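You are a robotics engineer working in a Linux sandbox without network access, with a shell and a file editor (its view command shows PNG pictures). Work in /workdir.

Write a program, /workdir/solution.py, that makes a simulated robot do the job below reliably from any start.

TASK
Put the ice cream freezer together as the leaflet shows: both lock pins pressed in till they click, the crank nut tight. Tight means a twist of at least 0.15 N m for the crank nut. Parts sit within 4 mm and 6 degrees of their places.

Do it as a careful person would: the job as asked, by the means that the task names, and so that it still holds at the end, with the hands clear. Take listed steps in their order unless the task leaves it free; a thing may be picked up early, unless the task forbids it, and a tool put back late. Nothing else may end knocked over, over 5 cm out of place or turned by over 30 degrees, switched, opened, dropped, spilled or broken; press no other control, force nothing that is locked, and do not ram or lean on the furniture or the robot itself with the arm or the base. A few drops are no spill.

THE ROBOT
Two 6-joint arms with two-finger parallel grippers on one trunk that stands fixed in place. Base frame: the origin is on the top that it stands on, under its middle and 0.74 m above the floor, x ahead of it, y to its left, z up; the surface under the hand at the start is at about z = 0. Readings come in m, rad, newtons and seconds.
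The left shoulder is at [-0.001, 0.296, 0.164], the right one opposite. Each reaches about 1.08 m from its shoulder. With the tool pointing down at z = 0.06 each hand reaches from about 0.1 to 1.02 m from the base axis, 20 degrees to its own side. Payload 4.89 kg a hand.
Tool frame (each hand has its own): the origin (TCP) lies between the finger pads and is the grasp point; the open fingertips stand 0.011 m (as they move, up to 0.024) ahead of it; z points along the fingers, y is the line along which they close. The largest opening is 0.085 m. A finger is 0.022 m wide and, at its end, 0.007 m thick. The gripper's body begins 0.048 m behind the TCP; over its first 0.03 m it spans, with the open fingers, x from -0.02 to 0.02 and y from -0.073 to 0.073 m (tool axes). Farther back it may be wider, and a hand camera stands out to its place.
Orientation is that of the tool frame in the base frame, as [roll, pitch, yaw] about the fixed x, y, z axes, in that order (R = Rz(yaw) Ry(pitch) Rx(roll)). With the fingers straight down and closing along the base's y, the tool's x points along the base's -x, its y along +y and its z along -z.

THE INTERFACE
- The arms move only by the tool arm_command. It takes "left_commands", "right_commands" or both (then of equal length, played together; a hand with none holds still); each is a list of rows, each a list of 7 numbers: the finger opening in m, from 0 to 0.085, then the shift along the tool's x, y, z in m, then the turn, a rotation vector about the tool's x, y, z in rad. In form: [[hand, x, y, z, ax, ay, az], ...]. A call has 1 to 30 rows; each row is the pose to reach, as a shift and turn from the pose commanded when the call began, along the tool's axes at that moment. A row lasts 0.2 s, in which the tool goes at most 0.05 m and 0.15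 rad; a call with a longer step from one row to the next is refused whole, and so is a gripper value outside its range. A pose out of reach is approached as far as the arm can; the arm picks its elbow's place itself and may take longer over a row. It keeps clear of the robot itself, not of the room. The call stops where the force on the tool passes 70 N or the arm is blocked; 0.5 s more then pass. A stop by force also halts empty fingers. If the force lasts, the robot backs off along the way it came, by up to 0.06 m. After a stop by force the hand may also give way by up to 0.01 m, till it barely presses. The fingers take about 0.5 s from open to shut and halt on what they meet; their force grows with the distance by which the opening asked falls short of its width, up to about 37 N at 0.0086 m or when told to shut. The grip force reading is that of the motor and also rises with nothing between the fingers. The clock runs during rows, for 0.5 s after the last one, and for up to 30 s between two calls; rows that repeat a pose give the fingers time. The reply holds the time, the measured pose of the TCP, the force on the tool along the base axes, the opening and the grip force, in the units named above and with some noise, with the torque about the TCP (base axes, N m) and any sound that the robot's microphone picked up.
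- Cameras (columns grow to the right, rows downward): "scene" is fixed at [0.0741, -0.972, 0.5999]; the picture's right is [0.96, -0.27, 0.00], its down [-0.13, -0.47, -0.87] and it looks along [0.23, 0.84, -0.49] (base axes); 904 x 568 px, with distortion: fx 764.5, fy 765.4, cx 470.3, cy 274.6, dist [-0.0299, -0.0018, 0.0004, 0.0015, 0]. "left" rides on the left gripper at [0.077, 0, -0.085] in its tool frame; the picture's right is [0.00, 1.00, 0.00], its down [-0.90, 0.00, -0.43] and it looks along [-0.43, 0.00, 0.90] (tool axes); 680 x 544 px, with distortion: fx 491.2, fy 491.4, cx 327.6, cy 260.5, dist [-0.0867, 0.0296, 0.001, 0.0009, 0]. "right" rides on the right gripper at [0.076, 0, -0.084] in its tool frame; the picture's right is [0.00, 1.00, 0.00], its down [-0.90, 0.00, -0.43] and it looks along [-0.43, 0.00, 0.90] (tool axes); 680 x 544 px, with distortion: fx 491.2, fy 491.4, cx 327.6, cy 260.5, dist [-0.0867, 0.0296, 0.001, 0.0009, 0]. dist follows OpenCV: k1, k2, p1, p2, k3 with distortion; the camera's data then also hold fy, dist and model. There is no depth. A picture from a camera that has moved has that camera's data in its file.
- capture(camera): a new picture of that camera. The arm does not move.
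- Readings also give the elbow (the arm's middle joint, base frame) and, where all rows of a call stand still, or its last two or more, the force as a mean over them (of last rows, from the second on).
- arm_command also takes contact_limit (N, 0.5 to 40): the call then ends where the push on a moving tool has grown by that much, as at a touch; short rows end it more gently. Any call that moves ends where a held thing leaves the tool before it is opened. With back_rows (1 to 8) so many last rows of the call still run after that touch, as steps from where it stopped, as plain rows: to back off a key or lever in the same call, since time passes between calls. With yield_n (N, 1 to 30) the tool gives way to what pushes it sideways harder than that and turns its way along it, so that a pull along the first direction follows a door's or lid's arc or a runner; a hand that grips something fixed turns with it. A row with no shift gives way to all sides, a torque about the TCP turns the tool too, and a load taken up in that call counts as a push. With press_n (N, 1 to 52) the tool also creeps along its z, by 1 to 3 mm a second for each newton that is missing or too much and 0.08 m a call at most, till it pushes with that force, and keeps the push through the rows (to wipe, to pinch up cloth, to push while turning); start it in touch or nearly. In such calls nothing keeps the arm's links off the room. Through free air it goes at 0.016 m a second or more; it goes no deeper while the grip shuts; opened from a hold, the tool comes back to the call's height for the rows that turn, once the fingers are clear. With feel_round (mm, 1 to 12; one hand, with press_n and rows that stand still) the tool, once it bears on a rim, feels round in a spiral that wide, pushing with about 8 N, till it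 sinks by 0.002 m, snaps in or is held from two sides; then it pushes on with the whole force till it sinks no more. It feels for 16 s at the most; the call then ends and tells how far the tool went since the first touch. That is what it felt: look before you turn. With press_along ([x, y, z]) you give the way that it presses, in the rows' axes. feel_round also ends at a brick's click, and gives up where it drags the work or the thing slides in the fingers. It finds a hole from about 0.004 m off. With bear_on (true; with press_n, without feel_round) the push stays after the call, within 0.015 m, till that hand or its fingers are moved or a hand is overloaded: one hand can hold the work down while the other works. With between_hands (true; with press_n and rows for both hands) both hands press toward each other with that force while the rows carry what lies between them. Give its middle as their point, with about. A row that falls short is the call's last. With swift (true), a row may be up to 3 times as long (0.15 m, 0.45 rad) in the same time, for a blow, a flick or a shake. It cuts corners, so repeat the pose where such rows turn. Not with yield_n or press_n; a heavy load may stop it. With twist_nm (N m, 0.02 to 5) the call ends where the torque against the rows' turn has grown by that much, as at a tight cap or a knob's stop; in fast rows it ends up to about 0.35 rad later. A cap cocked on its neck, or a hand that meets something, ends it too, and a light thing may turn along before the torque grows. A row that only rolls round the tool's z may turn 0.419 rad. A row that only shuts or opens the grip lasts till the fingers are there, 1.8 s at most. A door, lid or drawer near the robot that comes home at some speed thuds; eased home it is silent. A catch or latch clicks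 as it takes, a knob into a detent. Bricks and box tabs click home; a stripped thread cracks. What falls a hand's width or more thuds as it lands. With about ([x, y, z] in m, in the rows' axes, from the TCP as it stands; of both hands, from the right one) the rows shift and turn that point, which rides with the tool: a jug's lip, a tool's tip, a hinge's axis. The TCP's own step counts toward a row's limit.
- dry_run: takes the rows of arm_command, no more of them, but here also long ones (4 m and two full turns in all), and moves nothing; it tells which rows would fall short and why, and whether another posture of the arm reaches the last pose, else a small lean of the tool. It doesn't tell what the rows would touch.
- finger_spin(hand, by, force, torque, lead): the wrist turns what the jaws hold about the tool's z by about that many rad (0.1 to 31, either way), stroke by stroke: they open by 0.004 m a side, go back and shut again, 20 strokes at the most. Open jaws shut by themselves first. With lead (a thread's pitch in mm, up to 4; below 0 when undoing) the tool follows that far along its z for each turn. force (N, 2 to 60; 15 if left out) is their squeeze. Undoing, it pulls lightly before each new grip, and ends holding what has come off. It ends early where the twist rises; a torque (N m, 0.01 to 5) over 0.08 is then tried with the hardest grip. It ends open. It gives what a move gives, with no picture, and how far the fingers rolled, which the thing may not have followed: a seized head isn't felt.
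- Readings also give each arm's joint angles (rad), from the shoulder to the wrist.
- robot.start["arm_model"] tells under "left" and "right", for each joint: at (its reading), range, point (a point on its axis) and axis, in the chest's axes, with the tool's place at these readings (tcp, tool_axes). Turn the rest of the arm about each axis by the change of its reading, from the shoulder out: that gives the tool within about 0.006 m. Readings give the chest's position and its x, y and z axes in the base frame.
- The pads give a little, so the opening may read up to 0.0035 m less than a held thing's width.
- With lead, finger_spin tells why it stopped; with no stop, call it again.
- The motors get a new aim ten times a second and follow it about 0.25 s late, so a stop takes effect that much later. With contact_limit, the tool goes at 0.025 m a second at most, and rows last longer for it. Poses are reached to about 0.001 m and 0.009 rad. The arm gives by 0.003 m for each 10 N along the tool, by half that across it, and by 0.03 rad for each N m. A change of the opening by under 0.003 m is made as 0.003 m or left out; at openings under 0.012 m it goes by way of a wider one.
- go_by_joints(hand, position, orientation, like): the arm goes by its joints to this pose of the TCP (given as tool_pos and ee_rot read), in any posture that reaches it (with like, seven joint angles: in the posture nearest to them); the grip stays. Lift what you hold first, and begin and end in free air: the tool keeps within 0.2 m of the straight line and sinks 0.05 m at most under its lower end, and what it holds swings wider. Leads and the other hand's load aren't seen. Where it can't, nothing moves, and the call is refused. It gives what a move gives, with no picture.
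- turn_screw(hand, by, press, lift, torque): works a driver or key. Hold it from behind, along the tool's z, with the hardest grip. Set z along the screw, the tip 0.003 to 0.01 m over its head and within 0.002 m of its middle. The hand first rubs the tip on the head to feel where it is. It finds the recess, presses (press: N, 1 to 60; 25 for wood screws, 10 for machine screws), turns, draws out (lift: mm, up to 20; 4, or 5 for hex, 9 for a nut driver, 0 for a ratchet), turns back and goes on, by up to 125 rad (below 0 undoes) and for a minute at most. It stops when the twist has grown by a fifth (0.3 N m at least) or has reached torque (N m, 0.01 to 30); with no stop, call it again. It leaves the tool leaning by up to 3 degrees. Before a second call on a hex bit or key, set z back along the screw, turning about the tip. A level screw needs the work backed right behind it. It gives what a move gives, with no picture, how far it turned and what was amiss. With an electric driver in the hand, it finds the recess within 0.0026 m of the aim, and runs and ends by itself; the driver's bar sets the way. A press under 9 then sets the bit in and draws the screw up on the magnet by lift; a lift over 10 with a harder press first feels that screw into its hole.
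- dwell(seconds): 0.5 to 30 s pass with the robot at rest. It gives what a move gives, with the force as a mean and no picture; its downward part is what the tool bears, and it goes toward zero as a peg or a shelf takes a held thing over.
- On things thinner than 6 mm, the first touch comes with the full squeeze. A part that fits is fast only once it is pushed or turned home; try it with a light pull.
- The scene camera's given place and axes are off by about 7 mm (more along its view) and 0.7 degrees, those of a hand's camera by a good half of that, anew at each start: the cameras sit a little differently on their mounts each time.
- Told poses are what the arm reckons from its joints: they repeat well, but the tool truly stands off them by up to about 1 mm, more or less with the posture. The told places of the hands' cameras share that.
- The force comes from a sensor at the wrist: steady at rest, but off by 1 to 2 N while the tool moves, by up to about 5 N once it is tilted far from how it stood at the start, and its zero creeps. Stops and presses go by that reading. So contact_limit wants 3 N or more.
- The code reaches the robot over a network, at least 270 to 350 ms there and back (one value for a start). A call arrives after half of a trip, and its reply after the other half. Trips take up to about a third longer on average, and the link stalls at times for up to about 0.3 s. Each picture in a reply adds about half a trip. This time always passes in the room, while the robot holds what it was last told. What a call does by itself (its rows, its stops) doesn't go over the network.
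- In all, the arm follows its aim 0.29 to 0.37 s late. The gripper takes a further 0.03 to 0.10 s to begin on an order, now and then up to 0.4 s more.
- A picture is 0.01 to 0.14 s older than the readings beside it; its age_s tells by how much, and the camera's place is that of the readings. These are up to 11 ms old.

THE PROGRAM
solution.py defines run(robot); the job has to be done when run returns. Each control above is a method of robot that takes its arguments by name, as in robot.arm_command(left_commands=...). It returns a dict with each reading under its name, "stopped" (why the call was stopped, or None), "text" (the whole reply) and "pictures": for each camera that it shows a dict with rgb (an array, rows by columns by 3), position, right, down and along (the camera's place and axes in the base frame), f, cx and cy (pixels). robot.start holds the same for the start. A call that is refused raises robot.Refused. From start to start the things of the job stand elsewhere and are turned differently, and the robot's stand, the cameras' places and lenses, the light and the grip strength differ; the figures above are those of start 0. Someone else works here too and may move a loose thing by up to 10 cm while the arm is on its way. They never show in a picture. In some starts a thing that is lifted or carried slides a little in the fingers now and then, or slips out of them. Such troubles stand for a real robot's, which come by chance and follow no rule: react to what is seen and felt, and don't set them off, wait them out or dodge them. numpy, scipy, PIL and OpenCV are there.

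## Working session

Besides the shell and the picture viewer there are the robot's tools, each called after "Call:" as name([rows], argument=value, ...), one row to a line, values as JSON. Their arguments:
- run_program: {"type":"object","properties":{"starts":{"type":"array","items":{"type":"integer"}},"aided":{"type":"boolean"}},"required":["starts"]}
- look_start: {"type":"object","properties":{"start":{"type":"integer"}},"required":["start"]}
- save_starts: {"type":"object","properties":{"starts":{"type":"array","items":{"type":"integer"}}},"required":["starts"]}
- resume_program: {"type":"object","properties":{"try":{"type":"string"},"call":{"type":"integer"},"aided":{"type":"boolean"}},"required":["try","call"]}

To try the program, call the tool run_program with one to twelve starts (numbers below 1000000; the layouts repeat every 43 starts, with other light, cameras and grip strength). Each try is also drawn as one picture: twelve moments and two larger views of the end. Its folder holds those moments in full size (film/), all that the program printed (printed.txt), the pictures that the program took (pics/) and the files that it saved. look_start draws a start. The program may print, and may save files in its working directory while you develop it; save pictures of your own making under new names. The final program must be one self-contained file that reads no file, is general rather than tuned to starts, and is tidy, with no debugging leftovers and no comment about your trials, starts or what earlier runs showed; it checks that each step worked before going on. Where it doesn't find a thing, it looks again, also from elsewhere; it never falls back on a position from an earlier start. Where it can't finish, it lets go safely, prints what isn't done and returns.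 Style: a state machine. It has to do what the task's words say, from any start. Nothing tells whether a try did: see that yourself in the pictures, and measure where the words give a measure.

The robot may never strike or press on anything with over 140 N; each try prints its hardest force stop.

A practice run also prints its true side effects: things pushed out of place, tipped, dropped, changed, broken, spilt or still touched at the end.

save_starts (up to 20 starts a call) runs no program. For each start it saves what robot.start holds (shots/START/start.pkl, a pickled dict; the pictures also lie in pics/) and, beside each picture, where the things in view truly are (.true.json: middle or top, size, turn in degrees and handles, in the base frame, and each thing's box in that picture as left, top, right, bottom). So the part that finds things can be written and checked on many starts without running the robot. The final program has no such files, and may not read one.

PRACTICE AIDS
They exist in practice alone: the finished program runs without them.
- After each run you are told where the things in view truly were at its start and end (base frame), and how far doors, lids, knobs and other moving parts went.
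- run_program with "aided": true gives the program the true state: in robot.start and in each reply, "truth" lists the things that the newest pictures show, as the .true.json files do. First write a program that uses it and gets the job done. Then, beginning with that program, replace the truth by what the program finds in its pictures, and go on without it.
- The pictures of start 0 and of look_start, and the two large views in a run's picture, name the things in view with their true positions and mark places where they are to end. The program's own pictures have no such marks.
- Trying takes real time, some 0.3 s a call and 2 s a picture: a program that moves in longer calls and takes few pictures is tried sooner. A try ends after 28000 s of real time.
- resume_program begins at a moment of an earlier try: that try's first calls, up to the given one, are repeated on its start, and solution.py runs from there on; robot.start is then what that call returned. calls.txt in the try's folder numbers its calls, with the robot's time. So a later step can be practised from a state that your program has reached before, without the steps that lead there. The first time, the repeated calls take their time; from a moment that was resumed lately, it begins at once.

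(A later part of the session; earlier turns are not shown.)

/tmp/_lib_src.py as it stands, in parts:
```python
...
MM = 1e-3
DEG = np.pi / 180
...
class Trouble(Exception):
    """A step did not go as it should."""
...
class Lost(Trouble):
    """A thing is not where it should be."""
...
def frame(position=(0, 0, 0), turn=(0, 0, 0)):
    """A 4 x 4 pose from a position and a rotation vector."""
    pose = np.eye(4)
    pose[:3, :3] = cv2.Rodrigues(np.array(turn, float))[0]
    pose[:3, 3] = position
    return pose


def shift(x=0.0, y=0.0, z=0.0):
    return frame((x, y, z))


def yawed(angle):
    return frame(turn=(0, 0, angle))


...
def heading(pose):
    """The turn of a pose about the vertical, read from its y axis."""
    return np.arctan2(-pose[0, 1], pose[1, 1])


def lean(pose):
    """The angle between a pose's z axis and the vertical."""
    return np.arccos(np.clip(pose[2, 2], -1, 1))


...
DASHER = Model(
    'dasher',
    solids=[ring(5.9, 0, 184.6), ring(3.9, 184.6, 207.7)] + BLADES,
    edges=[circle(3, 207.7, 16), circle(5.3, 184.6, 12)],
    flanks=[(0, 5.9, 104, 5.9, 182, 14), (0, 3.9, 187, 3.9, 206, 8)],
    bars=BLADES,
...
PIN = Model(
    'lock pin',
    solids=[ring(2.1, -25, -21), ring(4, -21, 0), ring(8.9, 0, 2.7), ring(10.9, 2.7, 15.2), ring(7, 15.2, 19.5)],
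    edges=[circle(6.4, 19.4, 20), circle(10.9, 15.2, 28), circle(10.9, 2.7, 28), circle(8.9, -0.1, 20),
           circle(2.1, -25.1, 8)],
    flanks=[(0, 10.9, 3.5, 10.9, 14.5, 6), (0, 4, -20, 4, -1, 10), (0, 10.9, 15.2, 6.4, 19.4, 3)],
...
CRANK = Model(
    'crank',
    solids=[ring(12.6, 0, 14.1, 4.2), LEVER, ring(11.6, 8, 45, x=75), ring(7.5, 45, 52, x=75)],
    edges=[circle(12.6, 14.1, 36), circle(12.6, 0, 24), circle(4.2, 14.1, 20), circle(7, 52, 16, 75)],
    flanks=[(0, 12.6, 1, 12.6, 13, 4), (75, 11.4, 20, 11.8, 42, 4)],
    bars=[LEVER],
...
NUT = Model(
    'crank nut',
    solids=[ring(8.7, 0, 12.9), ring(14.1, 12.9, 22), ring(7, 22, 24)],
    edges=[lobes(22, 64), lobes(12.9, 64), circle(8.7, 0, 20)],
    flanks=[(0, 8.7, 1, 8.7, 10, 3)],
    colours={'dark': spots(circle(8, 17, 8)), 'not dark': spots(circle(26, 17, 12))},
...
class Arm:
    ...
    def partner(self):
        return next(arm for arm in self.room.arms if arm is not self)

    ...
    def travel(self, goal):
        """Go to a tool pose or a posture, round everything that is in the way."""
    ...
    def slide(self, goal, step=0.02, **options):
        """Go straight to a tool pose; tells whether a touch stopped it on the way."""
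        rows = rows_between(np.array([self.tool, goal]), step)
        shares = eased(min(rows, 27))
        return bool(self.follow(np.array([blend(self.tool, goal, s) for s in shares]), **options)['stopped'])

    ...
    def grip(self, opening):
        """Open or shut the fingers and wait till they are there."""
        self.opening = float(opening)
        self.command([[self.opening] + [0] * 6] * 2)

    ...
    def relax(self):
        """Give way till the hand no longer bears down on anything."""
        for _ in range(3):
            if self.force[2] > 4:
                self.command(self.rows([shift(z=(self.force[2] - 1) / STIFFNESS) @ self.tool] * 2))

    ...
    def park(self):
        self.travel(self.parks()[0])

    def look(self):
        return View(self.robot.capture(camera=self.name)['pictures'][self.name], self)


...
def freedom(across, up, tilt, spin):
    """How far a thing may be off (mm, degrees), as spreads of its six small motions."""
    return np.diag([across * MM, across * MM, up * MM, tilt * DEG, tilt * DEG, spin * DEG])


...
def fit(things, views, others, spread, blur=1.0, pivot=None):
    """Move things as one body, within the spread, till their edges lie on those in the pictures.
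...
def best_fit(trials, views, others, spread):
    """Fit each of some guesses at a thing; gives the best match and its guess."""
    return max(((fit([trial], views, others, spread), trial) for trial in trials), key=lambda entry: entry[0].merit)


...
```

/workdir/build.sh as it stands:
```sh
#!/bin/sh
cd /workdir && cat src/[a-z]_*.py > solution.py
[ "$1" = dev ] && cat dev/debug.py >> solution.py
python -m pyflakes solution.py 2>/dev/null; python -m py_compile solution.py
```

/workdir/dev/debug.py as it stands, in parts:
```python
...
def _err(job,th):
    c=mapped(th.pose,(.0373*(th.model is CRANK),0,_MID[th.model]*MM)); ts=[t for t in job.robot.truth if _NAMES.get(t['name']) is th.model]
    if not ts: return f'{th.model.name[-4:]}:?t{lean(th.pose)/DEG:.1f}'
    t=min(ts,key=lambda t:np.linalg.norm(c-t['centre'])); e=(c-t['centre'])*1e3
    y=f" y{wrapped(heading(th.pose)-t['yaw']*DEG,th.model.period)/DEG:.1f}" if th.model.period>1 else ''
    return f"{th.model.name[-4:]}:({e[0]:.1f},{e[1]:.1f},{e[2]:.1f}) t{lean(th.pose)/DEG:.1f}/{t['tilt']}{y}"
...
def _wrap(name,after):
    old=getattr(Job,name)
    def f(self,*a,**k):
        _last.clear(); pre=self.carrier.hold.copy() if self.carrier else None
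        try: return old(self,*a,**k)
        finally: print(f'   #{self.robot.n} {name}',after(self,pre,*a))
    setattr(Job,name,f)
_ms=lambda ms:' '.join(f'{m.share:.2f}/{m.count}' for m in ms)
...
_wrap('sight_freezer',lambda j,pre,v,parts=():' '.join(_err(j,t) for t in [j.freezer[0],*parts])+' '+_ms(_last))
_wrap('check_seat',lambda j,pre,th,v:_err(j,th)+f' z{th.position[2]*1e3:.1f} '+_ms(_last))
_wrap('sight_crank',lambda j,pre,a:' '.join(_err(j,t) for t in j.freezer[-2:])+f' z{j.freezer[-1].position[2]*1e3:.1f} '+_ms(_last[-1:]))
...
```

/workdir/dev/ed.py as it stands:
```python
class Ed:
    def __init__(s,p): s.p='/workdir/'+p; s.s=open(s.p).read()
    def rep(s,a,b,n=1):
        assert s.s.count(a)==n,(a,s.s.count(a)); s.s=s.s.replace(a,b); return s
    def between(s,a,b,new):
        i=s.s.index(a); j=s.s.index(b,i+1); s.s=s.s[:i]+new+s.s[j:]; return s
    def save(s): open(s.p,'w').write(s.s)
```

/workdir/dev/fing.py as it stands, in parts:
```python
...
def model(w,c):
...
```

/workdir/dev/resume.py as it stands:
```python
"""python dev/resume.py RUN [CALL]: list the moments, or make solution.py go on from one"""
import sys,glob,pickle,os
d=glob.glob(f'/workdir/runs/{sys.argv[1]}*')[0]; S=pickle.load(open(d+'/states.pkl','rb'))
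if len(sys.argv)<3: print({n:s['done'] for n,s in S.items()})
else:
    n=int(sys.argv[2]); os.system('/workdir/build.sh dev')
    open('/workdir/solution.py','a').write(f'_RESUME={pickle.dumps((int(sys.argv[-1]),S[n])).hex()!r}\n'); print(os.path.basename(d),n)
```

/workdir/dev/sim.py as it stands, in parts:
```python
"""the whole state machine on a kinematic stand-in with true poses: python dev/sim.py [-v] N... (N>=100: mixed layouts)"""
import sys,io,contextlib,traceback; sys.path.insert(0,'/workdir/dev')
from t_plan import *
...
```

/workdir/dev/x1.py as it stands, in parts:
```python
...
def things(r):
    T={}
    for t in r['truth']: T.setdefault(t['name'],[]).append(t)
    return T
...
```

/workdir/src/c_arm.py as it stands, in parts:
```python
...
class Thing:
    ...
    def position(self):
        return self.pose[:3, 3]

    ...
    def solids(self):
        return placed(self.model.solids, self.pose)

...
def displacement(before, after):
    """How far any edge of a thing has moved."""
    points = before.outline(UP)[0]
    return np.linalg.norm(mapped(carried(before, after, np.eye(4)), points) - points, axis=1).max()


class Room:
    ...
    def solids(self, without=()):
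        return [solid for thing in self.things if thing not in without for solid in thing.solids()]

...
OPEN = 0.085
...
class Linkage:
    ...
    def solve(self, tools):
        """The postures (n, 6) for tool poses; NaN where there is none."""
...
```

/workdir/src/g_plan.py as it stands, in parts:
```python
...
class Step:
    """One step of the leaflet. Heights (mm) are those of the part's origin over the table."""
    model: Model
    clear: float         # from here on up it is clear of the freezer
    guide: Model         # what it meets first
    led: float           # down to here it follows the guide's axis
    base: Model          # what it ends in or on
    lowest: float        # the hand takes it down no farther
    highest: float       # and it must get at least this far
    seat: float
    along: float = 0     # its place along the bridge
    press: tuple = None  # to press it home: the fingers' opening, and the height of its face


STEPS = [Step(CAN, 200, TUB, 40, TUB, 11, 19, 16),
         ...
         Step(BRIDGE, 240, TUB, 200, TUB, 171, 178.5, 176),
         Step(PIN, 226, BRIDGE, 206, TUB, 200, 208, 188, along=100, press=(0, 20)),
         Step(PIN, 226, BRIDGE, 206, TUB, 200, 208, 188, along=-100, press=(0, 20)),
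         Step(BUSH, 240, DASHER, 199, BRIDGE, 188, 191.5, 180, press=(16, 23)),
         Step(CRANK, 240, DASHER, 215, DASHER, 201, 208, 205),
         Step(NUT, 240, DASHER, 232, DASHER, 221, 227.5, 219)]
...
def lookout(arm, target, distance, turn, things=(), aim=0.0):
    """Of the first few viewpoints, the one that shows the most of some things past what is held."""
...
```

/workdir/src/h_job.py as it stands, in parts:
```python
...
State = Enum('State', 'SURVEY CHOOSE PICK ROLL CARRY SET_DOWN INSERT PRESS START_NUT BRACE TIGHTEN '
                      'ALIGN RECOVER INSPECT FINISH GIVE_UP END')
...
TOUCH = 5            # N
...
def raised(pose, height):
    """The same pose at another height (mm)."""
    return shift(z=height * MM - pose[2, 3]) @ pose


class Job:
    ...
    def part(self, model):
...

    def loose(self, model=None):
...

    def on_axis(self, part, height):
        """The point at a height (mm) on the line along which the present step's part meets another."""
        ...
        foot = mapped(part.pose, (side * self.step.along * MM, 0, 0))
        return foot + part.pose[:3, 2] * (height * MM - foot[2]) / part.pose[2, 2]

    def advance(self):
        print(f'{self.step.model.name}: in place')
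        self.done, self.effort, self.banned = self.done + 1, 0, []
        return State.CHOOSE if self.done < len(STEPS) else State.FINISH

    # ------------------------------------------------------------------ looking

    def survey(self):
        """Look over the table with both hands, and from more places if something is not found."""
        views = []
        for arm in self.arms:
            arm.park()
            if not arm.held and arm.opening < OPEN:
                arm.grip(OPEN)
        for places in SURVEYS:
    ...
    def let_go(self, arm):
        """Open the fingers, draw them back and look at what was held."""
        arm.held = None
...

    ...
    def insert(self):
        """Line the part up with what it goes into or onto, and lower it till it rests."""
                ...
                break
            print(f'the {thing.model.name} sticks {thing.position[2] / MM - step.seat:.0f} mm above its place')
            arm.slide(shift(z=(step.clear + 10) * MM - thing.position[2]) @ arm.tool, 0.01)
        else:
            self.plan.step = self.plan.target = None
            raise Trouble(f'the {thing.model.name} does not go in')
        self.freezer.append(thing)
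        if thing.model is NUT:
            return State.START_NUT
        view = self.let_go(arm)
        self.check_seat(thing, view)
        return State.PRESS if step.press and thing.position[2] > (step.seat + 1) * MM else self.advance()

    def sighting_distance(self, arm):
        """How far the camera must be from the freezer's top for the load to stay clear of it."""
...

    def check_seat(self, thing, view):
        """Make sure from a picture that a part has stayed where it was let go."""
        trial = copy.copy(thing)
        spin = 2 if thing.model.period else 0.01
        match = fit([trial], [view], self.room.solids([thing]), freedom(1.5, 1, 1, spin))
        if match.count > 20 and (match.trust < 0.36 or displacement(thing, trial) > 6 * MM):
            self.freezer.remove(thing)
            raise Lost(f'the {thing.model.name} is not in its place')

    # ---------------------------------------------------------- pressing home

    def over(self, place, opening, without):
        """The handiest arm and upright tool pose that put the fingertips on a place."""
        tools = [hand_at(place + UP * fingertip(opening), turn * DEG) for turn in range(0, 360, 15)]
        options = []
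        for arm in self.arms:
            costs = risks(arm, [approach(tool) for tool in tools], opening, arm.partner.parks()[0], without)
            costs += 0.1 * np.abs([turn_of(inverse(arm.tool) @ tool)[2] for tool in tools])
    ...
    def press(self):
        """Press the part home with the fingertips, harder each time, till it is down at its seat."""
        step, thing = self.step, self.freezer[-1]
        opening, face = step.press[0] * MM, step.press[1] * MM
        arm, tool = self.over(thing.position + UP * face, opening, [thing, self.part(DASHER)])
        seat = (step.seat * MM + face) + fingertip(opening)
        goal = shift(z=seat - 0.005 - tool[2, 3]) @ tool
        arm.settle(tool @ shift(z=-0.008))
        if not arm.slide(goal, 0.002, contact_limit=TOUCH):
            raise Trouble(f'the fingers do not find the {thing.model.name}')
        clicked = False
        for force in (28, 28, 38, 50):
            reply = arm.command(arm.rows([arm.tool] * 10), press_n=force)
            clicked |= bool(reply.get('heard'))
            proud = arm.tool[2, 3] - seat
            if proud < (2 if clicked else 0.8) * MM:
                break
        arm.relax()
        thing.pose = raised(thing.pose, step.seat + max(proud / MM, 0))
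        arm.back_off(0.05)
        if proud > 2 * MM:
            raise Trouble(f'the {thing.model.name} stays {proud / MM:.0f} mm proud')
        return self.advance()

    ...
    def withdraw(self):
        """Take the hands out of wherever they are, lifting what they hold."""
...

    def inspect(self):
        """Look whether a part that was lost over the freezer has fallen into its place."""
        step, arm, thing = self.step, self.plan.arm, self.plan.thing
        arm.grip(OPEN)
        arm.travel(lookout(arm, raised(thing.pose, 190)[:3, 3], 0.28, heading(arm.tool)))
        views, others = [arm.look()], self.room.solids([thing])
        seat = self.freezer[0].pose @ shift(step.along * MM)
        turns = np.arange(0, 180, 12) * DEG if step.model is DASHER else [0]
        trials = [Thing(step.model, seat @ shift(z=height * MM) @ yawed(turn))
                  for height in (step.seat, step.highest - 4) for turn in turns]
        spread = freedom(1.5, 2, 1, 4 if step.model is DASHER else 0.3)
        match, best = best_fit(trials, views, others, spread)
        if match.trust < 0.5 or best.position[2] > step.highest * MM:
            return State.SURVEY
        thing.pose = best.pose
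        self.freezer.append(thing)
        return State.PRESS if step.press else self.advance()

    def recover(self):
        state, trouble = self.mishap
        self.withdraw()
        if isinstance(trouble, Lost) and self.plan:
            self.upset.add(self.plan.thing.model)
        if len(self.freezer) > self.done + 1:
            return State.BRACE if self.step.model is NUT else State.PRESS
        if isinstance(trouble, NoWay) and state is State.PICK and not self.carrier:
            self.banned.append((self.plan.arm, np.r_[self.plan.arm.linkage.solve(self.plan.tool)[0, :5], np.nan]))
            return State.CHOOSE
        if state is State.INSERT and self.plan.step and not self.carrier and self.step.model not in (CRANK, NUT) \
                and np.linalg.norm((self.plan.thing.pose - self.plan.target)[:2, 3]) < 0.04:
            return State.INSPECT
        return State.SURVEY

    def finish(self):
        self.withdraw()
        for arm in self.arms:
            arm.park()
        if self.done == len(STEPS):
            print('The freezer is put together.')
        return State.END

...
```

```bash
cd /workdir && cat > /tmp/e.py <<'E'
import sys; sys.path.insert(0,'/workdir/dev')
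from ed import Ed
e=Ed('src/g_plan.py')
e.rep("""    press: tuple = None  # to press it home: the fingers' opening, and the height of its face
""","""    press: tuple = None  # to press it home: the fingers' opening, and the height of its face
    slack: tuple = (1.5, 1)   # how far it may stand off, and lean (degrees), before that
""")
e.rep("""TUB, 200, 208, 188, along=100, press=(0, 20)),""","""TUB, 197, 208, 188, along=100, press=(0, 20), slack=(4.5, 9)),""")
e.rep("""TUB, 200, 208, 188, along=-100, press=(0, 20)),""","""TUB, 197, 208, 188, along=-100, press=(0, 20), slack=(4.5, 9)),""")
e.save()
e=Ed('src/h_job.py')
e.rep("""            return State.START_NUT
        view = self.let_go(arm)
        self.check_seat(thing, view)
""","""            return State.START_NUT
        if thing.model is PIN:    # it stands firmer with its tip in the tub's lug
            arm.slide(shift(z=step.lowest * MM - thing.position[2]) @ arm.tool, 0.0025, contact_limit=2 * TOUCH)
            arm.relax()
        self.check_seat(thing, self.let_go(arm))
""")
e.between("    def check_seat(self","    # ---------------------------------------------------------- pressing home",'''    def check_seat(self, thing, view):
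        """Make sure from a picture that a part has stayed where it was let go."""
        trial, (off, tilt) = copy.copy(thing), self.step.slack
        spin = 2 if thing.model.period else 0.01
        match = fit([trial], [view], self.room.solids([thing]), freedom(off, 1, tilt, spin))
        if match.count > 20 and (match.trust < 0.36 or displacement(thing, trial) > 4 * off * MM):
            self.freezer.remove(thing)
            raise Lost(f'the {thing.model.name} is not in its place')
        if match.trust > 0.45 and lean(trial.pose) > 6 * DEG:
            thing.pose = trial.pose

''')
e.rep("""        thing.pose = raised(thing.pose, step.seat + max(proud / MM, 0))
""","""        thing.pose = frame(self.on_axis(self.part(step.base), step.seat + max(proud / MM, 0)))
""")
e.between("    def inspect(self):","    def finish(self):",'''    def inspect(self):
        """Look whether a part that was lost has fallen into its place."""
        step, arm, room = self.step, self.plan.arm, self.room
        seat = self.freezer[0].pose @ shift(step.along * MM)
        room.things = [thing for thing in room.things if thing is not self.plan.thing]
        arm.partner.park()
        arm.grip(OPEN)
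        arm.travel(lookout(arm, raised(seat, 200)[:3, 3], 0.28, heading(arm.tool) + (self.effort - 2) * 50 * DEG))
        spun = step.model in (DASHER, CRANK, NUT)
        trials = [Thing(step.model, seat @ shift(z=height * MM) @ yawed(turn)) for height in (step.seat, step.highest - 4)
                  for turn in (np.arange(0, step.model.period, 12 * DEG) if spun else [0])]
        off, tilt = step.slack
        match, best = best_fit(trials, [arm.look()], room.solids(), freedom(off, 2, tilt, 4 if spun else 0.3))
        if match.trust < self.least_trust + 0.1 or best.position[2] > step.highest * MM:
            return State.SURVEY
        room.things.append(best)
        self.freezer.append(best)
        return State.RECOVER if step.press or step.model is NUT else self.advance()

    def recover(self):
        state, trouble = self.mishap
        self.withdraw()
        if isinstance(trouble, Lost) and self.plan:
            self.upset.add(self.plan.thing.model)
        if len(self.freezer) > self.done + 1:
            return State.BRACE if self.step.model is NUT else State.PRESS
        if self.carrier or not self.plan or self.plan.thing in self.freezer:
            return State.SURVEY
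        if isinstance(trouble, NoWay) and state is State.PICK:
            self.banned.append((self.plan.arm, np.r_[self.plan.arm.linkage.solve(self.plan.tool)[0, :5], np.nan]))
            return State.CHOOSE
        near = self.plan.step and np.linalg.norm((self.plan.thing.pose - self.plan.target)[:2, 3]) < 0.04
        if state in (State.INSERT, State.START_NUT) and near or state is State.CHOOSE and not self.loose(self.step.model):
            return State.INSPECT
        return State.SURVEY

''')
e.save()
E
python3 /tmp/e.py; grep -n "def solids" -B1 -A8 src/c_arm.py; sed -n 1,60p src/c_arm.py; cat dev/sim.py
```

```text
32-
33:    def solids(self):
34-        return placed(self.model.solids, self.pose)
35-
36-    def skin(self):
37-        return np.vstack([solid.skin(0.004) for solid in self.solids()])
38-
39-    def outline(self, eye):
40-        points, tangents = self.model.outline(mapped(inverse(self.pose), eye))
41-        return mapped(self.pose, points), tangents @ self.pose[:3, :3].T
--
72-
73:    def solids(self, without=()):
74-        return [solid for thing in self.things if thing not in without for solid in thing.solids()]
75-
76-    def obstacles(self, without=()):
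77-        walls = [box(-900, 1200, self.left_wall, 1200, 0, 1500),
78-                 box(self.front_wall, 1200, -1200, 1200, 0, 330)]
79-        return walls + self.unseen + self.solids(without)
80-
81-    def all_of(self, model):


# ----------------------------------------------------------------------- room

@dataclass(eq=False)
class Thing:
    model: Model
    pose: np.ndarray

    @property
    def position(self):
        return self.pose[:3, 3]

    @property
    def lying(self):
        return abs(self.pose[2, 2]) < 0.7

    @property
    def bearing(self):
        """Its turn about the vertical; that of its axis if it is lying."""
        return np.arctan2(self.pose[1, 2], self.pose[0, 2]) if self.lying else heading(self.pose)

    @property
    def rest(self):
        """The way to lie that is nearest to its pose."""
        return min(self.model.rests + self.model.falls, key=lambda rest: (
            abs(rest[0] * DEG - lean(self.pose)), -self.model.resting(*rest)[2, :3] @ self.pose[2, :3]))

    @property
    def fallen(self):
        return self.rest in self.model.falls

    def solids(self):
        return placed(self.model.solids, self.pose)

    def skin(self):
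        return np.vstack([solid.skin(0.004) for solid in self.solids()])

    def outline(self, eye):
        points, tangents = self.model.outline(mapped(inverse(self.pose), eye))
        return mapped(self.pose, points), tangents @ self.pose[:3, :3].T


def carried(before, after, pose):
    """A pose that has come along with a thing, as far as the thing's symmetry lets one tell."""
    model = before.model
    if before.lying or model.period < np.pi:
        axis = np.cross(before.pose[:3, 2], after.pose[:3, 2])
        turn = unit(axis) * np.arccos(np.clip(before.pose[:3, 2] @ after.pose[:3, 2], -1, 1))
    else:
        turn = UP * wrapped(heading(after.pose) - heading(before.pose), model.period)
    return frame(after.position, turn) @ frame(-before.position) @ pose


def displacement(before, after):
    """How far any edge of a thing has moved."""
    points = before.outline(UP)[0]
    return np.linalg.norm(mapped(carried(before, after, np.eye(4)), points) - points, axis=1).max()


"""the whole state machine on a kinematic stand-in with true poses: python dev/sim.py [-v] N... (N>=100: mixed layouts)"""
import sys,io,contextlib,traceback; sys.path.insert(0,'/workdir/dev')
from t_plan import *
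G=fit.__globals__; G['fit']=lambda *a,**k: Match(.9,100)
def lay(n):
    if n<100: return layout(n)
    rng=np.random.default_rng(n); base=layout(n%33); keep=[t for t in base if t.model in (TUB,LEAFLET,HOLDER)]
    pool=[t for k in range(33) for t in layout(k) if t.position[2]<.016 or t.model is BUSH and lean(t.pose)>3]
    for m in (CAN,DASHER,LID,BRIDGE,CRANK,PIN,PIN,BUSH,NUT):
        P=[t for t in pool if t.model is m and (lean(t.pose)>.1 or t.position[2]<.003)]
        for _ in range(3000):
            t=P[rng.integers(len(P))]; c=mapped(t.pose,(.037*(m is CRANK),0,0))*(1,1,0)
            th=Thing(m,frame(c+np.r_[rng.normal(0,.015,2),0],UP*rng.uniform(-3.14,3.14))@frame(-c)@t.pose)
            pts=np.vstack([s.skin(.01) for s in th.solids()]); S=[s for k in keep for s in k.solids()]+Room.POLE+[ring(80,0,200).placed(shift(0,y)) for y in (.296,-.296)]
            if gaps(S,pts).min()>(.04 if m in(CAN,DASHER,LID) else .012) and np.linalg.norm(c-[k for k in keep if k.model is TUB][0].position)>.1: keep.append(th); break
    return keep
class Dummy:
    def __init__(s,arm): s.arm=arm; s.load=[]
class Sim(Job):
    def __init__(s,n):
        f=Fake(n if n<100 else n%33); super().__init__(f); s.n=n; s.log=[]; s.first=True; s.worst=[1,1]
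        old=f.arm_command
        def cmd(**k):
            h='left' if 'left_commands' in k else 'right'; arm=next(a for a in s.arms if a.name==h); R=k[h+'_commands']
            q=arm.linkage.solve([arm.tool@frame(r[1:4],r[4:]) for r in R])
            if np.isnan(q).any(): raise NoWay('FAKE out of reach in '+s.now)
            wo=[arm.held]+([s.plan.thing] if s.plan else [])+(s.freezer[-3:] if s.now in('press','brace','tighten','align') else [])
            c=arm.clearances(q,arm.width,[] if 'contact_limit' in k or s.now in('pick','start_nut','insert','set_down') else arm.load,wo).min(0)
            if (c[0]<-.001 and not(s.now=='set_down' and c[0]>-.0055)) or c[1]<-.022: s.log.append(f'!!{s.now}{(c*1e3).round()}')
            r=old(**k)
            if R[-1][0]==0 and s.now!='press': f.w[h]=s.plan.grip.width*MM; r=f.reply()
            return r
        f.arm_command=cmd
        for st in State:
            if st is not State.END: s.wrap(st.name.lower())
    def wrap(s,name):
        old=getattr(s,name)
        def f():
            s.now=name
            try: r=old()
            except Trouble as t: s.log.append(f'<{name}: {t}>'); raise
            if name=='choose' and r is State.PICK: s.log.append(s.plan.thing.model.name[-3:]+' '+desc(s.plan).replace(' c',' '))
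            return r
        setattr(s,name,f)
    def survey(s):
        if s.first: s.room.things=lay(s.n); s.room.unseen=[]; s.room.left_wall=max(530,max(t.position[1] for t in s.room.things)/MM+200); s.room.front_wall=s.room.all_of(LEAFLET)[0].position[0]/MM+110; s.freezer=s.room.all_of(TUB); s.first=False
        for a in s.arms: a.park()
        return State.CARRY if s.carrier else State.CHOOSE
    def choose(s):
        while not s.loose(s.step.model):
            th=Thing(s.step.model,s.freezer[0].pose@shift(s.step.along*MM,0,s.step.seat*MM)); s.room.things.append(th); s.freezer.append(th); s.log.append('-')
            if s.step.model is NUT: s.done+=1; return State.FINISH
            s.advance()
        m=s.step.model
        if '-f' in sys.argv and m.falls and m not in s.upset:
            s.upset.add(m); th=s.loose(m)[0]; rng=np.random.default_rng(s.n*10+s.done); S=s.room.obstacles([th])+Room.POLE+[ring(80,0,200).placed(shift(0,y)) for y in (.296,-.296)]
            for _ in range(500):
                P=m.resting(*m.falls[rng.integers(len(m.falls))]); t=Thing(m,shift(*th.position[:2]+rng.normal(0,.04,2))@yawed(rng.uniform(0,6.3))@P)
                if gaps(S,t.skin()).min()>.001 and np.linalg.norm(t.position-s.freezer[0].position)>.09: th.pose=t.pose; s.log.append(f'F{t.rest[0]}'); break
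        return super().choose()
    def confirm(s,thing,*a):
        if s.now=='set_down': thing.pose=s.plan.target
        return True
    def sight_held(s,v): pass
    def sight_freezer(s,*a): pass
    def check_seat(s,thing,v): thing.pose=raised(thing.pose,s.step.seat+12*(thing.model is PIN)+7*(thing.model is BUSH))
    def press(s):
        st,th=s.step,s.freezer[-1]; arm,tool=s.over(th.position+UP*st.press[1]*MM,st.press[0]*MM,[th,s.part(DASHER)]); arm.slide(tool); th.pose=raised(th.pose,st.seat); arm.back_off(.05); return s.advance()
    def sight_crank(s,arm): arm.travel(lookout(arm,s.part(CRANK).position,.28,heading(arm.tool)))
    def tighten(s):
        s.reach_nut(); s.turner.roll(STROKE); s.part(NUT).pose=raised(s.part(NUT).pose,219); c=s.part(CRANK); s.log.append(f'{wrapped(heading(c.pose)-heading(s.freezer[0].pose)-CRANK_ANGLE,np.pi)/DEG:.0f}'); c.pose=raised(s.freezer[0].pose,205)@yawed(CRANK_ANGLE); return State.ALIGN
Arm.look=lambda s: Dummy(s); G['View']=lambda *a: None; G['PATIENCE']=9
if __name__=='__main__':
    for n in [int(a) for a in sys.argv[1:] if a[0]!='-']:
        t0=time.time(); j=Sim(n)
        try:
            with contextlib.redirect_stdout(io.StringIO()): j.run()
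        except Exception: j.log.append(traceback.format_exc()[-600:])
        L=j.log if '-v' in sys.argv else [l for l in j.log if not(l[:3] in('can','her','lid','dge','ank','ush','nut','pin') and '*' not in l and ' p' not in l and float(l.split()[2])<3.6)]
        print(n,'ok' if j.done==9 else f'FAIL@{j.done}',f'{time.time()-t0:.0f}s',' | '.join(L),flush=True)
```

```bash
cd /workdir && cat > /tmp/e.py <<'E'
import sys; sys.path.insert(0,'/workdir/dev')
from ed import Ed
e=Ed('src/g_plan.py')
e.rep("""DASHER, 201, 208, 205),""","""DASHER, 201, 208, 205, slack=(2.5, 2)),""")
e.rep("""    slack: tuple = (1.5, 1)   # how far it may stand off, and lean (degrees), before that
""","""    slack: tuple = (1.5, 1)   # how far it may stand off, and lean (degrees), till it is made fast
""")
e.save()
e=Ed('src/h_job.py')
e.rep("""        if match.trust > 0.45 and lean(trial.pose) > 6 * DEG:
            thing.pose = trial.pose
""","""        if thing.model is PIN and match.trust > 0.45:
            thing.pose = trial.pose
""")
e.rep("""            raise Trouble(f'the fingers do not find the {thing.model.name}')
""","""            self.freezer.remove(thing)
            raise Lost(f'the fingers do not find the {thing.model.name}')
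""")
e.rep("""    # ------------------------------------------------------------------ looking
""","""    def make_fast(self):
        \"\"\"The state that follows when the present step's part is found to be in the freezer.\"\"\"
        return State.BRACE if self.step.model is NUT else State.PRESS if self.step.press else self.advance()

    # ------------------------------------------------------------------ looking
""")
e.between("    def inspect(self):","    def finish(self):",'''    def inspect(self):
        """Look, from another side each time, whether a part that was lost has fallen into its place."""
        step, plan, room = self.step, self.plan, self.room
        arm, seat = plan.arm, self.freezer[0].pose @ shift(step.along * MM)
        room.things = [thing for thing in room.things if thing is not plan.thing]
        arm.partner.park()
        arm.grip(OPEN)
        arm.travel(lookout(arm, raised(seat, 200)[:3, 3], 0.28, self.effort * 50 * DEG))
        turns = np.arange(0, step.model.period, 12 * DEG) if step.model in (DASHER, CRANK, NUT) else [0]
        trials = [Thing(step.model, seat @ shift(z=height * MM) @ yawed(turn))
                  for height in (step.seat, step.highest - 4) for turn in turns]
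        off, tilt = step.slack
        match, best = best_fit(trials, [arm.look()], room.solids(), freedom(off, 2, tilt, 4 if any(turns) else 0.3))
        if match.trust < self.least_trust + 0.1 or best.position[2] > step.highest * MM:
            return State.SURVEY
        plan.thing = best
        room.things.append(best)
        self.freezer.append(best)
        return self.make_fast()

    def recover(self):
        """Get the hands free, and decide from the last trouble where to go on."""
        (state, trouble), plan = self.mishap, self.plan
        self.withdraw()
        if isinstance(trouble, Lost) and plan:
            self.upset.add(plan.thing.model)
        if len(self.freezer) > self.done + 1:
            return self.make_fast()
        if self.carrier or not plan or plan.thing in self.freezer:
            return State.SURVEY
        if state is State.PICK and isinstance(trouble, NoWay):
            self.banned.append((plan.arm, np.r_[plan.arm.linkage.solve(plan.tool)[0, :5], np.nan]))
            return State.CHOOSE
        if state is State.INSERT and plan.step and np.linalg.norm((plan.thing.pose - plan.target)[:2, 3]) < 0.04:
            return State.INSPECT
        if state is State.CHOOSE and plan.thing.model is self.step.model and not self.loose(self.step.model):
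            return State.INSPECT
        return State.SURVEY

''')
e.save()
e=Ed('dev/debug.py')
e.rep("""_wrap('check_seat',lambda j,pre,th,v:_err(j,th)+f' z{th.position[2]*1e3:.1f} '+_ms(_last))""","""_disp=displacement; _D=[0]
def displacement(a,b):
    _D[0]=_disp(a,b); return _D[0]
_wrap('check_seat',lambda j,pre,th,v:_err(j,th)+f' z{th.position[2]*1e3:.1f} '+_ms(_last)+f' disp{_D[0]*1e3:.1f}')""")
e.save()
E
python3 /tmp/e.py; ./build.sh dev; export OMP_NUM_THREADS=1 OPENBLAS_NUM_THREADS=1; (timeout 550 python3 dev/sim.py $(seq 0 2 32) > /tmp/s0.txt 2>&1 &  timeout 550 python3 dev/sim.py $(seq 1 2 31) > /tmp/s1.txt 2>&1; wait); cut -c1-200 /tmp/s0.txt /tmp/s1.txt; python3 dev/margins.py 044
```

```text
0 ok 22s ush r*0>0 1.3 | pin l*-15>-15 3.9 | 3
2 ok 19s pin r60>-30 3.6 | 3
4 ok 51s pin r*0>0 3.6 | ush l*60>-30 6.8 | 3
6 ok 34s ush r*30>30 2.2 | pin r*0>0 3.8 | nut r*-30>-30 2.6 | 3
8 ok 26s ush r*0>0 1.0 | pin r*45>45 4.0 | - | 3
10 ok 19s 3
12 ok 19s 3
14 ok 18s 3
16 ok 32s pin r*15>15 3.0 | <pick: the left arm finds no clear way> | nut r*30>30 2.4 | 3
18 ok 38s - | pin r*0>0 3.5 | pin r*60>60 5.4 | nut r*15>15 1.9 | 3
20 ok 34s pin r*15>15 2.9 | ush r*E0>0 6.4 | nut r*30>30 2.3 | 3
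22 ok 18s 3
24 ok 25s ush r*0>0 0.9 | pin r*0>0 4.9 | 3
26 ok 28s pin r*0>0 3.6 | pin r*-30>-30 4.6 | 3
28 ok 25s ush r*0>0 1.0 | pin r*0>0 3.6 | 3
30 ok 36s pin r*0>0 3.9 | 3
32 ok 18s pin r30>-60 3.8 | 3
1 ok 37s pin r*-15>-15 4.2 | pin r*15>15 5.3 | 3
3 ok 21s pin r*0>0 2.9 | ank r60>60 3.9 | 3
5 ok 20s pin r60>-30 5.3 | 3
7 ok 13s - | 3
9 ok 35s pin r*-15>-15 3.4 | pin r*30>30 6.1 | nut r*-30>-30 2.7 | 3
11 ok 17s pin l30>-60 3.6 | pin r*45>45 5.2 | - | 52
13 ok 30s pin l*0>0 4.0 | nut r*15>15 1.7 | -57
15 ok 31s pin r*0>0 2.6 | pin r*-15>-15 3.2 | 3
17 ok 46s pin l30>-60 3.8 | ush r*60>-30 6.0 | 3
19 ok 32s pin r*-30>-30 3.8 | ush r*-15>54 3.0 | 3
21 ok 26s pin r*60>60 5.2 | nut r*15>15 1.7 | 3
23 ok 27s pin r*E0>0 6.8 | 3
25 ok 19s 3
27 ok 21s pin r*0>0 3.0 | 3
29 ok 31s pin r*0>0 4.0 | pin r*-15>-15 6.2 | 3
31 ok 31s pin r*0>0 3.0 | ush r*60>-30 5.9 | 3
('check_seat', 'bush') 7 trust 0.63 [(0.59, '04428', '455'), (0.6, '04430', '377')] err 1.5 044_start30 377
('check_seat', 'can') 8 trust 0.81 [(0.74, '04421', '67'), (0.78, '04430', '67')] err 3.3 044_start21 67
('check_seat', 'idge') 8 trust 0.66 [(0.64, '04430', '194'), (0.65, '04431', '188')] err 1.8 044_start30 194
('check_seat', 'lid') 8 trust 0.7 [(0.67, '04421', '152'), (0.67, '04430', '147')] err 1.8 044_start28 146
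('check_seat', 'pin') 16 trust 0.58 [(0.44, '04432', '312'), (0.54, '04429', '483')] err 5.2 044_start32 312
('check_seat', 'rank') 7 trust 0.57 [(0.48, '04431', '439'), (0.51, '04421', '482')] err 4.2 044_start28 510
('check_seat', 'sher') 8 trust 0.68 [(0.6, '04428', '105'), (0.6, '04421', '109')] err 2.4 044_start28 105
('confirm', 'bush') 22 trust 0.68 [(0.57, '04431', '321'), (0.58, '04427', '334')] err 2.2 044_start29 503
('confirm', 'can') 16 trust 0.76 [(0.59, '04430', '33'), (0.68, '04432', '35')] err 1.7 044_start28 29
('confirm', 'idge') 18 trust 0.73 [(0.68, '04428', '203'), (0.68, '04430', '158')] err 1.5 044_start29 201
('confirm', 'lid') 18 trust 0.76 [(0.69, '04429', '161'), (0.7, '04421', '114')] err 1.4 044_start28 110
('confirm', 'nut') 17 trust 0.77 [(0.72, '04428', '519'), (0.72, '04430', '441')] err 1.8 044_start29 595
('confirm', 'pin') 65 trust 0.55 [(0.45, '04428', '292'), (0.46, '04428', '242')] err 2.3 044_start28 292
('confirm', 'rank') 16 trust 0.68 [(0.63, '04428', '474'), (0.63, '04427', '390')] err 2.3 044_start29 550
('confirm', 'sher') 17 trust 0.63 [(0.45, '04421', '70'), (0.53, '04421', '77')] err 1.4 044_start21 73
('sight_crank', 'rank') 14 trust 0.67 [(0.59, '04429', '637'), (0.61, '04428', '674')] err 2.4 044_start30 483
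('sight_freezer', 'tub') 138 trust 0.64 [(0.3, '04431', '422'), (0.3, '04431', '425')] err 2.1 044_start21 135
('sight_held', 'bush') 18 trust 0.72 [(0.66, '04430', '355'), (0.67, '04431', '340')] err 1.3 044_start28 407
('sight_held', 'can') 16 trust 0.67 [(0.3, '04432', '47'), (0.61, '04421', '53')] err 23.2 044_start32 47
('sight_held', 'idge') 16 trust 0.67 [(0.62, '04428', '223'), (0.63, '04430', '180')] err 1.3 044_start29 215
('sight_held', 'lid') 17 trust 0.62 [(0.56, '04430', '126'), (0.58, '04432', '128')] err 1.3 044_start28 126
('sight_held', 'nut') 16 trust 0.66 [(0.54, '04430', '453'), (0.57, '04429', '615')] err 1.6 044_start30 453
('sight_held', 'pin') 51 trust 0.59 [(0.49, '04428', '356'), (0.5, '04428', '262')] err 1.8 044_start29 254
('sight_held', 'rank') 15 trust 0.67 [(0.59, '04428', '496'), (0.6, '04430', '420')] err 2.0 044_start29 573
('sight_held', 'sher') 16 trust 0.73 [(0.62, '04421', '89'), (0.64, '04428', '91')] err 1.5 044_start28 85
```

```bash
cd /workdir && grep "#42[25] " runs/044_start31/log.txt | cut -c1-200; python3 dev/resume.py 044_start32 275
```

```text
   #422 sight_freezer tub:(-0.1,0.2,0.4) t0.0/0 y-0.4 sher:(-0.7,-0.1,0.4) t0.1/0 y-0.7 0.64/208 0.00/0
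   #425 sight_held rank:(-0.4,0.2,0.1) t0.3/0 y0.5 0.74/88 0.74/88 0.74/88 0.74/88 0.74/88 0.74/88 0.65/88 0.58/90 0.27/26 0.46/91 d[ 0.1 -0.  -0. ] r[0.1 0.2 0.1]
   #425 sight_freezer tub:(0.1,0.3,0.4) t0.0/0 y-0.2 sher:(-0.5,-0.0,0.4) t0.1/0 y-0.5 0.60/477 0.00/0
044_start32 275
```

Call:
resume_program(try="044_start32", call=275, aided=true)

```text
start 32: the program ran to its end; ended at 969 s after 307 calls; force stops 0; side effects: none; picture: runs/046_start32/film.png
truly, at the start (base frame, m): freezer tub middle [0.418, 0.091, 0.094], turned -67.0 degrees; cream can middle [0.181, 0.331, 0.064], turned 117.0 degrees; dasher middle [0.485, 0.395, 0.104], turned 86.0 degrees; can lid middle [0.148, 0.174, 0.015], turned -55.0 degrees; freezer bridge middle [0.47, -0.256, 0.009], turned -104.0 degrees; bearing bush middle [0.187, -0.079, 0.012], turned 46.0 degrees; freezer crank middle [0.141, -0.17, 0.026], turned -60.0 degrees; lock pin middle [0.169, -0.263, 0.011], turned -65.0 degrees; lock pin middle [0.3, -0.413, 0.011], turned -76.0 degrees; crank nut middle [0.301, -0.21, 0.012], turned -64.0 degrees; leaflet middle [0.681, 0.11, 0.133], turned -92.0 degrees; pin holder middle [0.375, -0.23, 0.015], turned -90.0 degrees
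truly, at the end (base frame, m): freezer tub middle [0.418, 0.091, 0.094], turned -67.0 degrees; cream can middle [0.419, 0.09, 0.08], turned -111.0 degrees; can lid middle [0.418, 0.09, 0.15], turned -23.0 degrees; freezer bridge middle [0.418, 0.09, 0.185], turned -67.0 degrees; bearing bush middle [0.418, 0.091, 0.192], turned 38.0 degrees; freezer crank middle [0.4, 0.058, 0.231], turned -119.0 degrees; lock pin middle [0.38, 0.183, 0.186], turned -106.0 degrees; lock pin middle [0.457, -0.002, 0.186], turned -136.0 degrees; crank nut middle [0.418, 0.09, 0.231], turned -64.0 degrees
crank nut: tightened with 0.29 N m
The freezer is put together.
```

```bash
cd /workdir && cut -c1-170 runs/046_start32/log.txt | grep -v "press_n': 11" | head -60; grep -h "check_seat" runs/046_start32/log.txt
```

```text
[choose #278-278 t0 cpu1] lock pin r 60>-30 c1.8 at [ 0.435 -0.427  0.011]
   #281 confirm  pin:(0.8,-0.3,0.2) t90.0/90 0.62/118
   #285 confirm  pin:(0.7,0.4,-0.4) t90.0/90 0.68/106
[pick #278-294 t473 cpu1] 
   #295 sight_held  pin:(-0.5,-0.0,-0.8) t90.3/90 0.65/110 0.65/110 0.65/110 0.64/110 0.64/110 0.61/108 0.64/110 0.56/99 0.50/107 0.55/92 d[0.1 0.2 0. ] r[-0.1  0.  -0. ]
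[carry #294-295 t473 cpu0] lock pin r 60>-30 c1.8 at [ 0.435 -0.427  0.086]
   #298 sight_freezer tub:(-0.1,-0.1,0.3) t0.0/0 y-0.8 idge:(-0.8,0.0,0.2) t0.4/0 y-0.4 0.76/373 0.85/123
   #301 sight_held  pin:(-0.4,0.4,-0.1) t0.2/0 0.59/110 0.62/112 0.58/108 0.39/103 0.30/106 0.56/112 0.60/105 0.50/118 0.58/99 0.56/110 0.59/99 d[ 0.1  0.  -0.1] r[ 0.2 -
   #301 sight_freezer tub:(-0.0,-0.1,0.1) t0.0/0 y-0.8 idge:(-0.8,-0.0,-0.1) t0.4/0 y-0.4 0.75/651 0.84/227
   #309 r {'contact_limit': 6} z226.8 F[0.5, -0.5, 0.8] Tz0.01 w0.0221  row 5 (right hand): touch; the comma
   #311 r {'contact_limit': 10} z223.6 F[1.5, 0.3, -4.5] Tz-0.02 w0.0221  row 5 (right hand): touch; the comma
   #315 check_seat  pin:(-0.8,-0.1,1.1) t8.6/1 z202.6 0.62/95 disp4.4
[insert #295-315 t501 cpu1] 
   #324 r {'contact_limit': 5} z244.5 F[-0.1, 0.2, -0.5] Tz0.01 w0.0  row 10 (right hand): touch; the comm
   #325 r {'press_n': 28} z231.6 F[-4.7, -3.3, 26.7] Tz-0.01 w0.0 snap 
lock pin: in place
[press #315-329 t523 cpu0] 
[choose #329-329 t523 cpu0] bush r 0>0 c0.8 at [ 0.187 -0.079  0.   ]
   #332 confirm bush:(-0.4,0.0,-0.6) t0.0/0 0.92/60
   #336 confirm bush:(-0.2,0.0,-0.1) t0.0/0 0.79/88
[pick #329-345 t548 cpu2] 
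   #346 sight_held bush:(-0.7,-0.6,-0.0) t0.4/0 0.81/97 0.82/97 0.82/97 0.82/97 0.81/97 0.82/97 0.49/84 0.81/97 0.49/84 d[ 0.2 -0.1  0.3] r[ 0.2  0.4 -0. ]
[carry #345-346 t548 cpu0] bush r 0>-1 c0.8 at [ 0.186 -0.08   0.075]
   #351 sight_freezer tub:(0.1,-0.1,-0.0) t0.0/0 y-0.6 sher:(0.2,-0.0,0.6) t0.1/0 y-0.9 idge:(-0.8,-0.2,-0.4) t0.4/0 y-0.4 0.68/455 0.84/66 0.74/111
   #354 sight_held bush:(-0.1,0.1,-0.1) t0.7/0 0.87/97 0.87/97 0.87/97 0.86/97 0.86/97 0.87/97 0.87/97 0.49/101 0.46/82 d[ 0.1 -0.   0. ] r[ 0.1  0.3 -0. ]
   #354 sight_freezer tub:(0.3,-0.1,0.2) t0.0/0 y-0.6 sher:(0.2,-0.1,0.6) t0.1/0 y-0.9 idge:(-0.7,-0.3,-0.1) t0.4/0 y-0.4 0.69/907 0.85/119 0.75/214
   #368 check_seat bush:(-0.4,-0.3,-0.5) t0.1/1 z190.0 0.80/87 disp0.8
[insert #346-368 t581 cpu1] 
   #377 r {'contact_limit': 5} z237.1 F[0.0, 0.4, 0.0] Tz0.0 w0.016  row 9 (right hand): touch; the comma
   #378 r {'press_n': 28} z231.0 F[-4.0, -3.9, 27.5] Tz0.01 w0.016  
   #379 r {'press_n': 28} z230.6 F[-4.0, -4.0, 27.9] Tz0.03 w0.016  
   #380 r {'press_n': 38} z226.8 F[-6.2, -5.8, 39.0] Tz0.0 w0.0163  
bush: in place
[press #368-384 t607 cpu0] 
[choose #384-384 t607 cpu3] crank r 0>0 c1.4 at [ 0.123 -0.138  0.   ]
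   #387 confirm rank:(-0.3,-0.6,-0.2) t0.0/0 y-0.4 0.80/93
   #391 confirm rank:(-0.1,-0.4,-0.4) t0.0/0 y-0.4 0.81/107
[pick #384-402 t637 cpu0] 
   #403 sight_held rank:(0.2,-0.5,0.0) t0.1/0 y-0.4 0.77/102 0.77/102 0.77/102 0.74/103 0.75/102 0.77/102 0.75/102 0.76/102 0.31/109 0.47/82 d[ 0.3  0.  -0.4] r[-0.   0.1
[carry #402-403 t637 cpu3] crank r 0>0 c1.4 at [ 0.122 -0.138  0.075]
   #406 sight_freezer tub:(0.3,0.5,-0.3) t0.0/0 y-0.5 sher:(0.1,0.9,0.1) t0.2/0 y-0.8 0.64/339 0.82/50
   #409 sight_held rank:(-0.5,-0.0,-0.1) t0.4/0 y-0.4 0.74/102 0.74/102 0.74/102 0.73/102 0.72/102 0.74/102 0.71/102 0.73/103 0.31/98 0.47/97 d[ 0. -0. -0.] r[-0.1 -0.   
   #409 sight_freezer tub:(0.3,0.3,0.1) t0.0/0 y-0.6 sher:(0.1,0.9,0.5) t0.2/0 y-0.9 0.66/687 0.82/50
   #419 r {'contact_limit': 6} z230.5 F[-0.5, 0.4, 0.2] Tz0.0 w0.0259  row 7 (right hand): touch; the comma
   #423 check_seat rank:(0.3,1.5,2.7) t0.1/4 y-0.3 z204.8 0.59/99 disp0.8
crank: in place
[insert #403-423 t668 cpu1] 
[choose #423-423 t668 cpu0] crank nut r 0>0 c0.6 at [ 0.301 -0.21  -0.001]
   #428 confirm  nut:(0.4,-0.3,0.4) t0.0/0 0.94/103
   #432 confirm  nut:(0.3,0.0,-0.4) t0.0/0 0.88/95
[pick #423-443 t698 cpu0] 
   #444 sight_held  nut:(-0.4,0.5,-0.9) t0.3/0 0.73/103 0.73/103 0.73/103 0.73/103 0.35/103 0.73/103 0.73/103 0.73/103 0.58/92 0.41/114 0.57/89 d[ 0.2  0.  -0. ] r[ 0.   
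[carry #443-444 t698 cpu0] crank nut r 0>0 c0.6 at [ 0.301 -0.211  0.074]
   #449 sight_freezer tub:(-0.1,-0.0,-0.1) t0.0/0 y-0.6 sher:(-0.1,-0.4,0.4) t0.2/0 y-1.0 0.72/313 0.87/30
   #452 sight_held  nut:(-0.1,0.4,-0.3) t0.2/0 0.78/103 0.79/103 0.79/103 0.79/103 0.33/106 0.79/103 0.78/103 0.78/103 0.57/92 0.50/111 0.60/90 d[ 0.1 -0.  -0.2] r[ 0.  -
   #452 sight_freezer tub:(-0.1,-0.1,0.4) t0.0/0 y-0.6 sher:(-0.1,-0.6,0.8) t0.2/0 y-1.0 0.68/693 0.83/56
   #462 r {'contact_limit': 6} z254.5 F[0.0, 0.8, 0.7] Tz0.0 w0.0296  row 6 (right hand): touch; the comma
[insert #444-462 t723 cpu2] 
[start_nut #462-469 t734 cpu0] 
   #472 sight_crank rank:(-0.7,-0.8,1.5) t2.4/4 y-0.6  nut:(-1.0,-0.1,2.1) t0.2/0 z228.1 0.77/100
   #315 check_seat  pin:(-0.8,-0.1,1.1) t8.6/1 z202.6 0.62/95 disp4.4
   #368 check_seat bush:(-0.4,-0.3,-0.5) t0.1/1 z190.0 0.80/87 disp0.8
   #423 check_seat rank:(0.3,1.5,2.7) t0.1/4 y-0.3 z204.8 0.59/99 disp0.8
```

View /workdir/runs/046_start32/film.png

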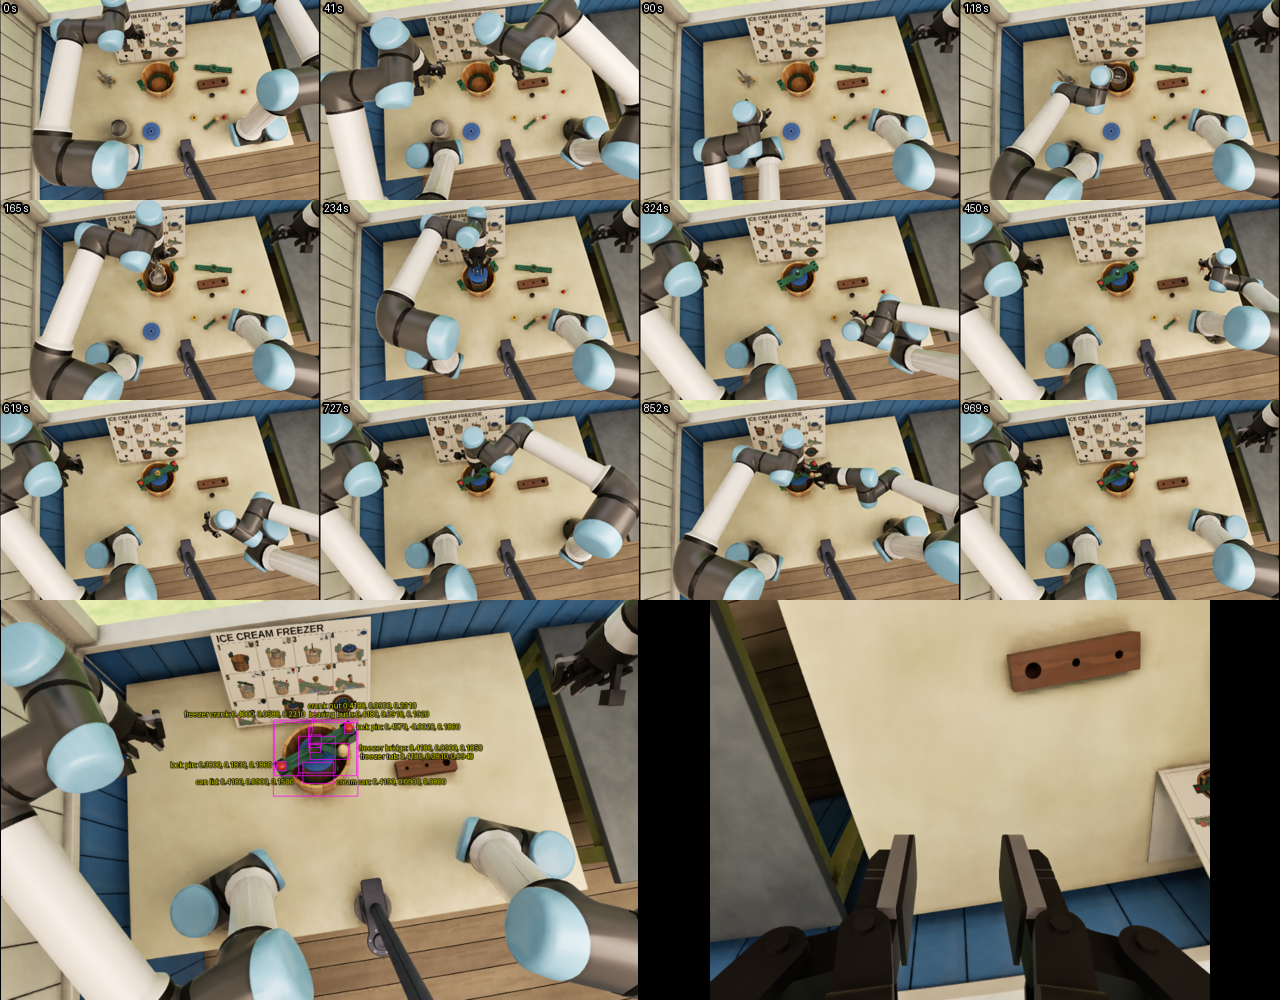

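```bash
cd /workdir && python3 dev/resume.py 044_start32 275 && echo "_LATE.update({PIN,BUSH,CRANK,NUT})" >> solution.py
```

```text
044_start32 275
```

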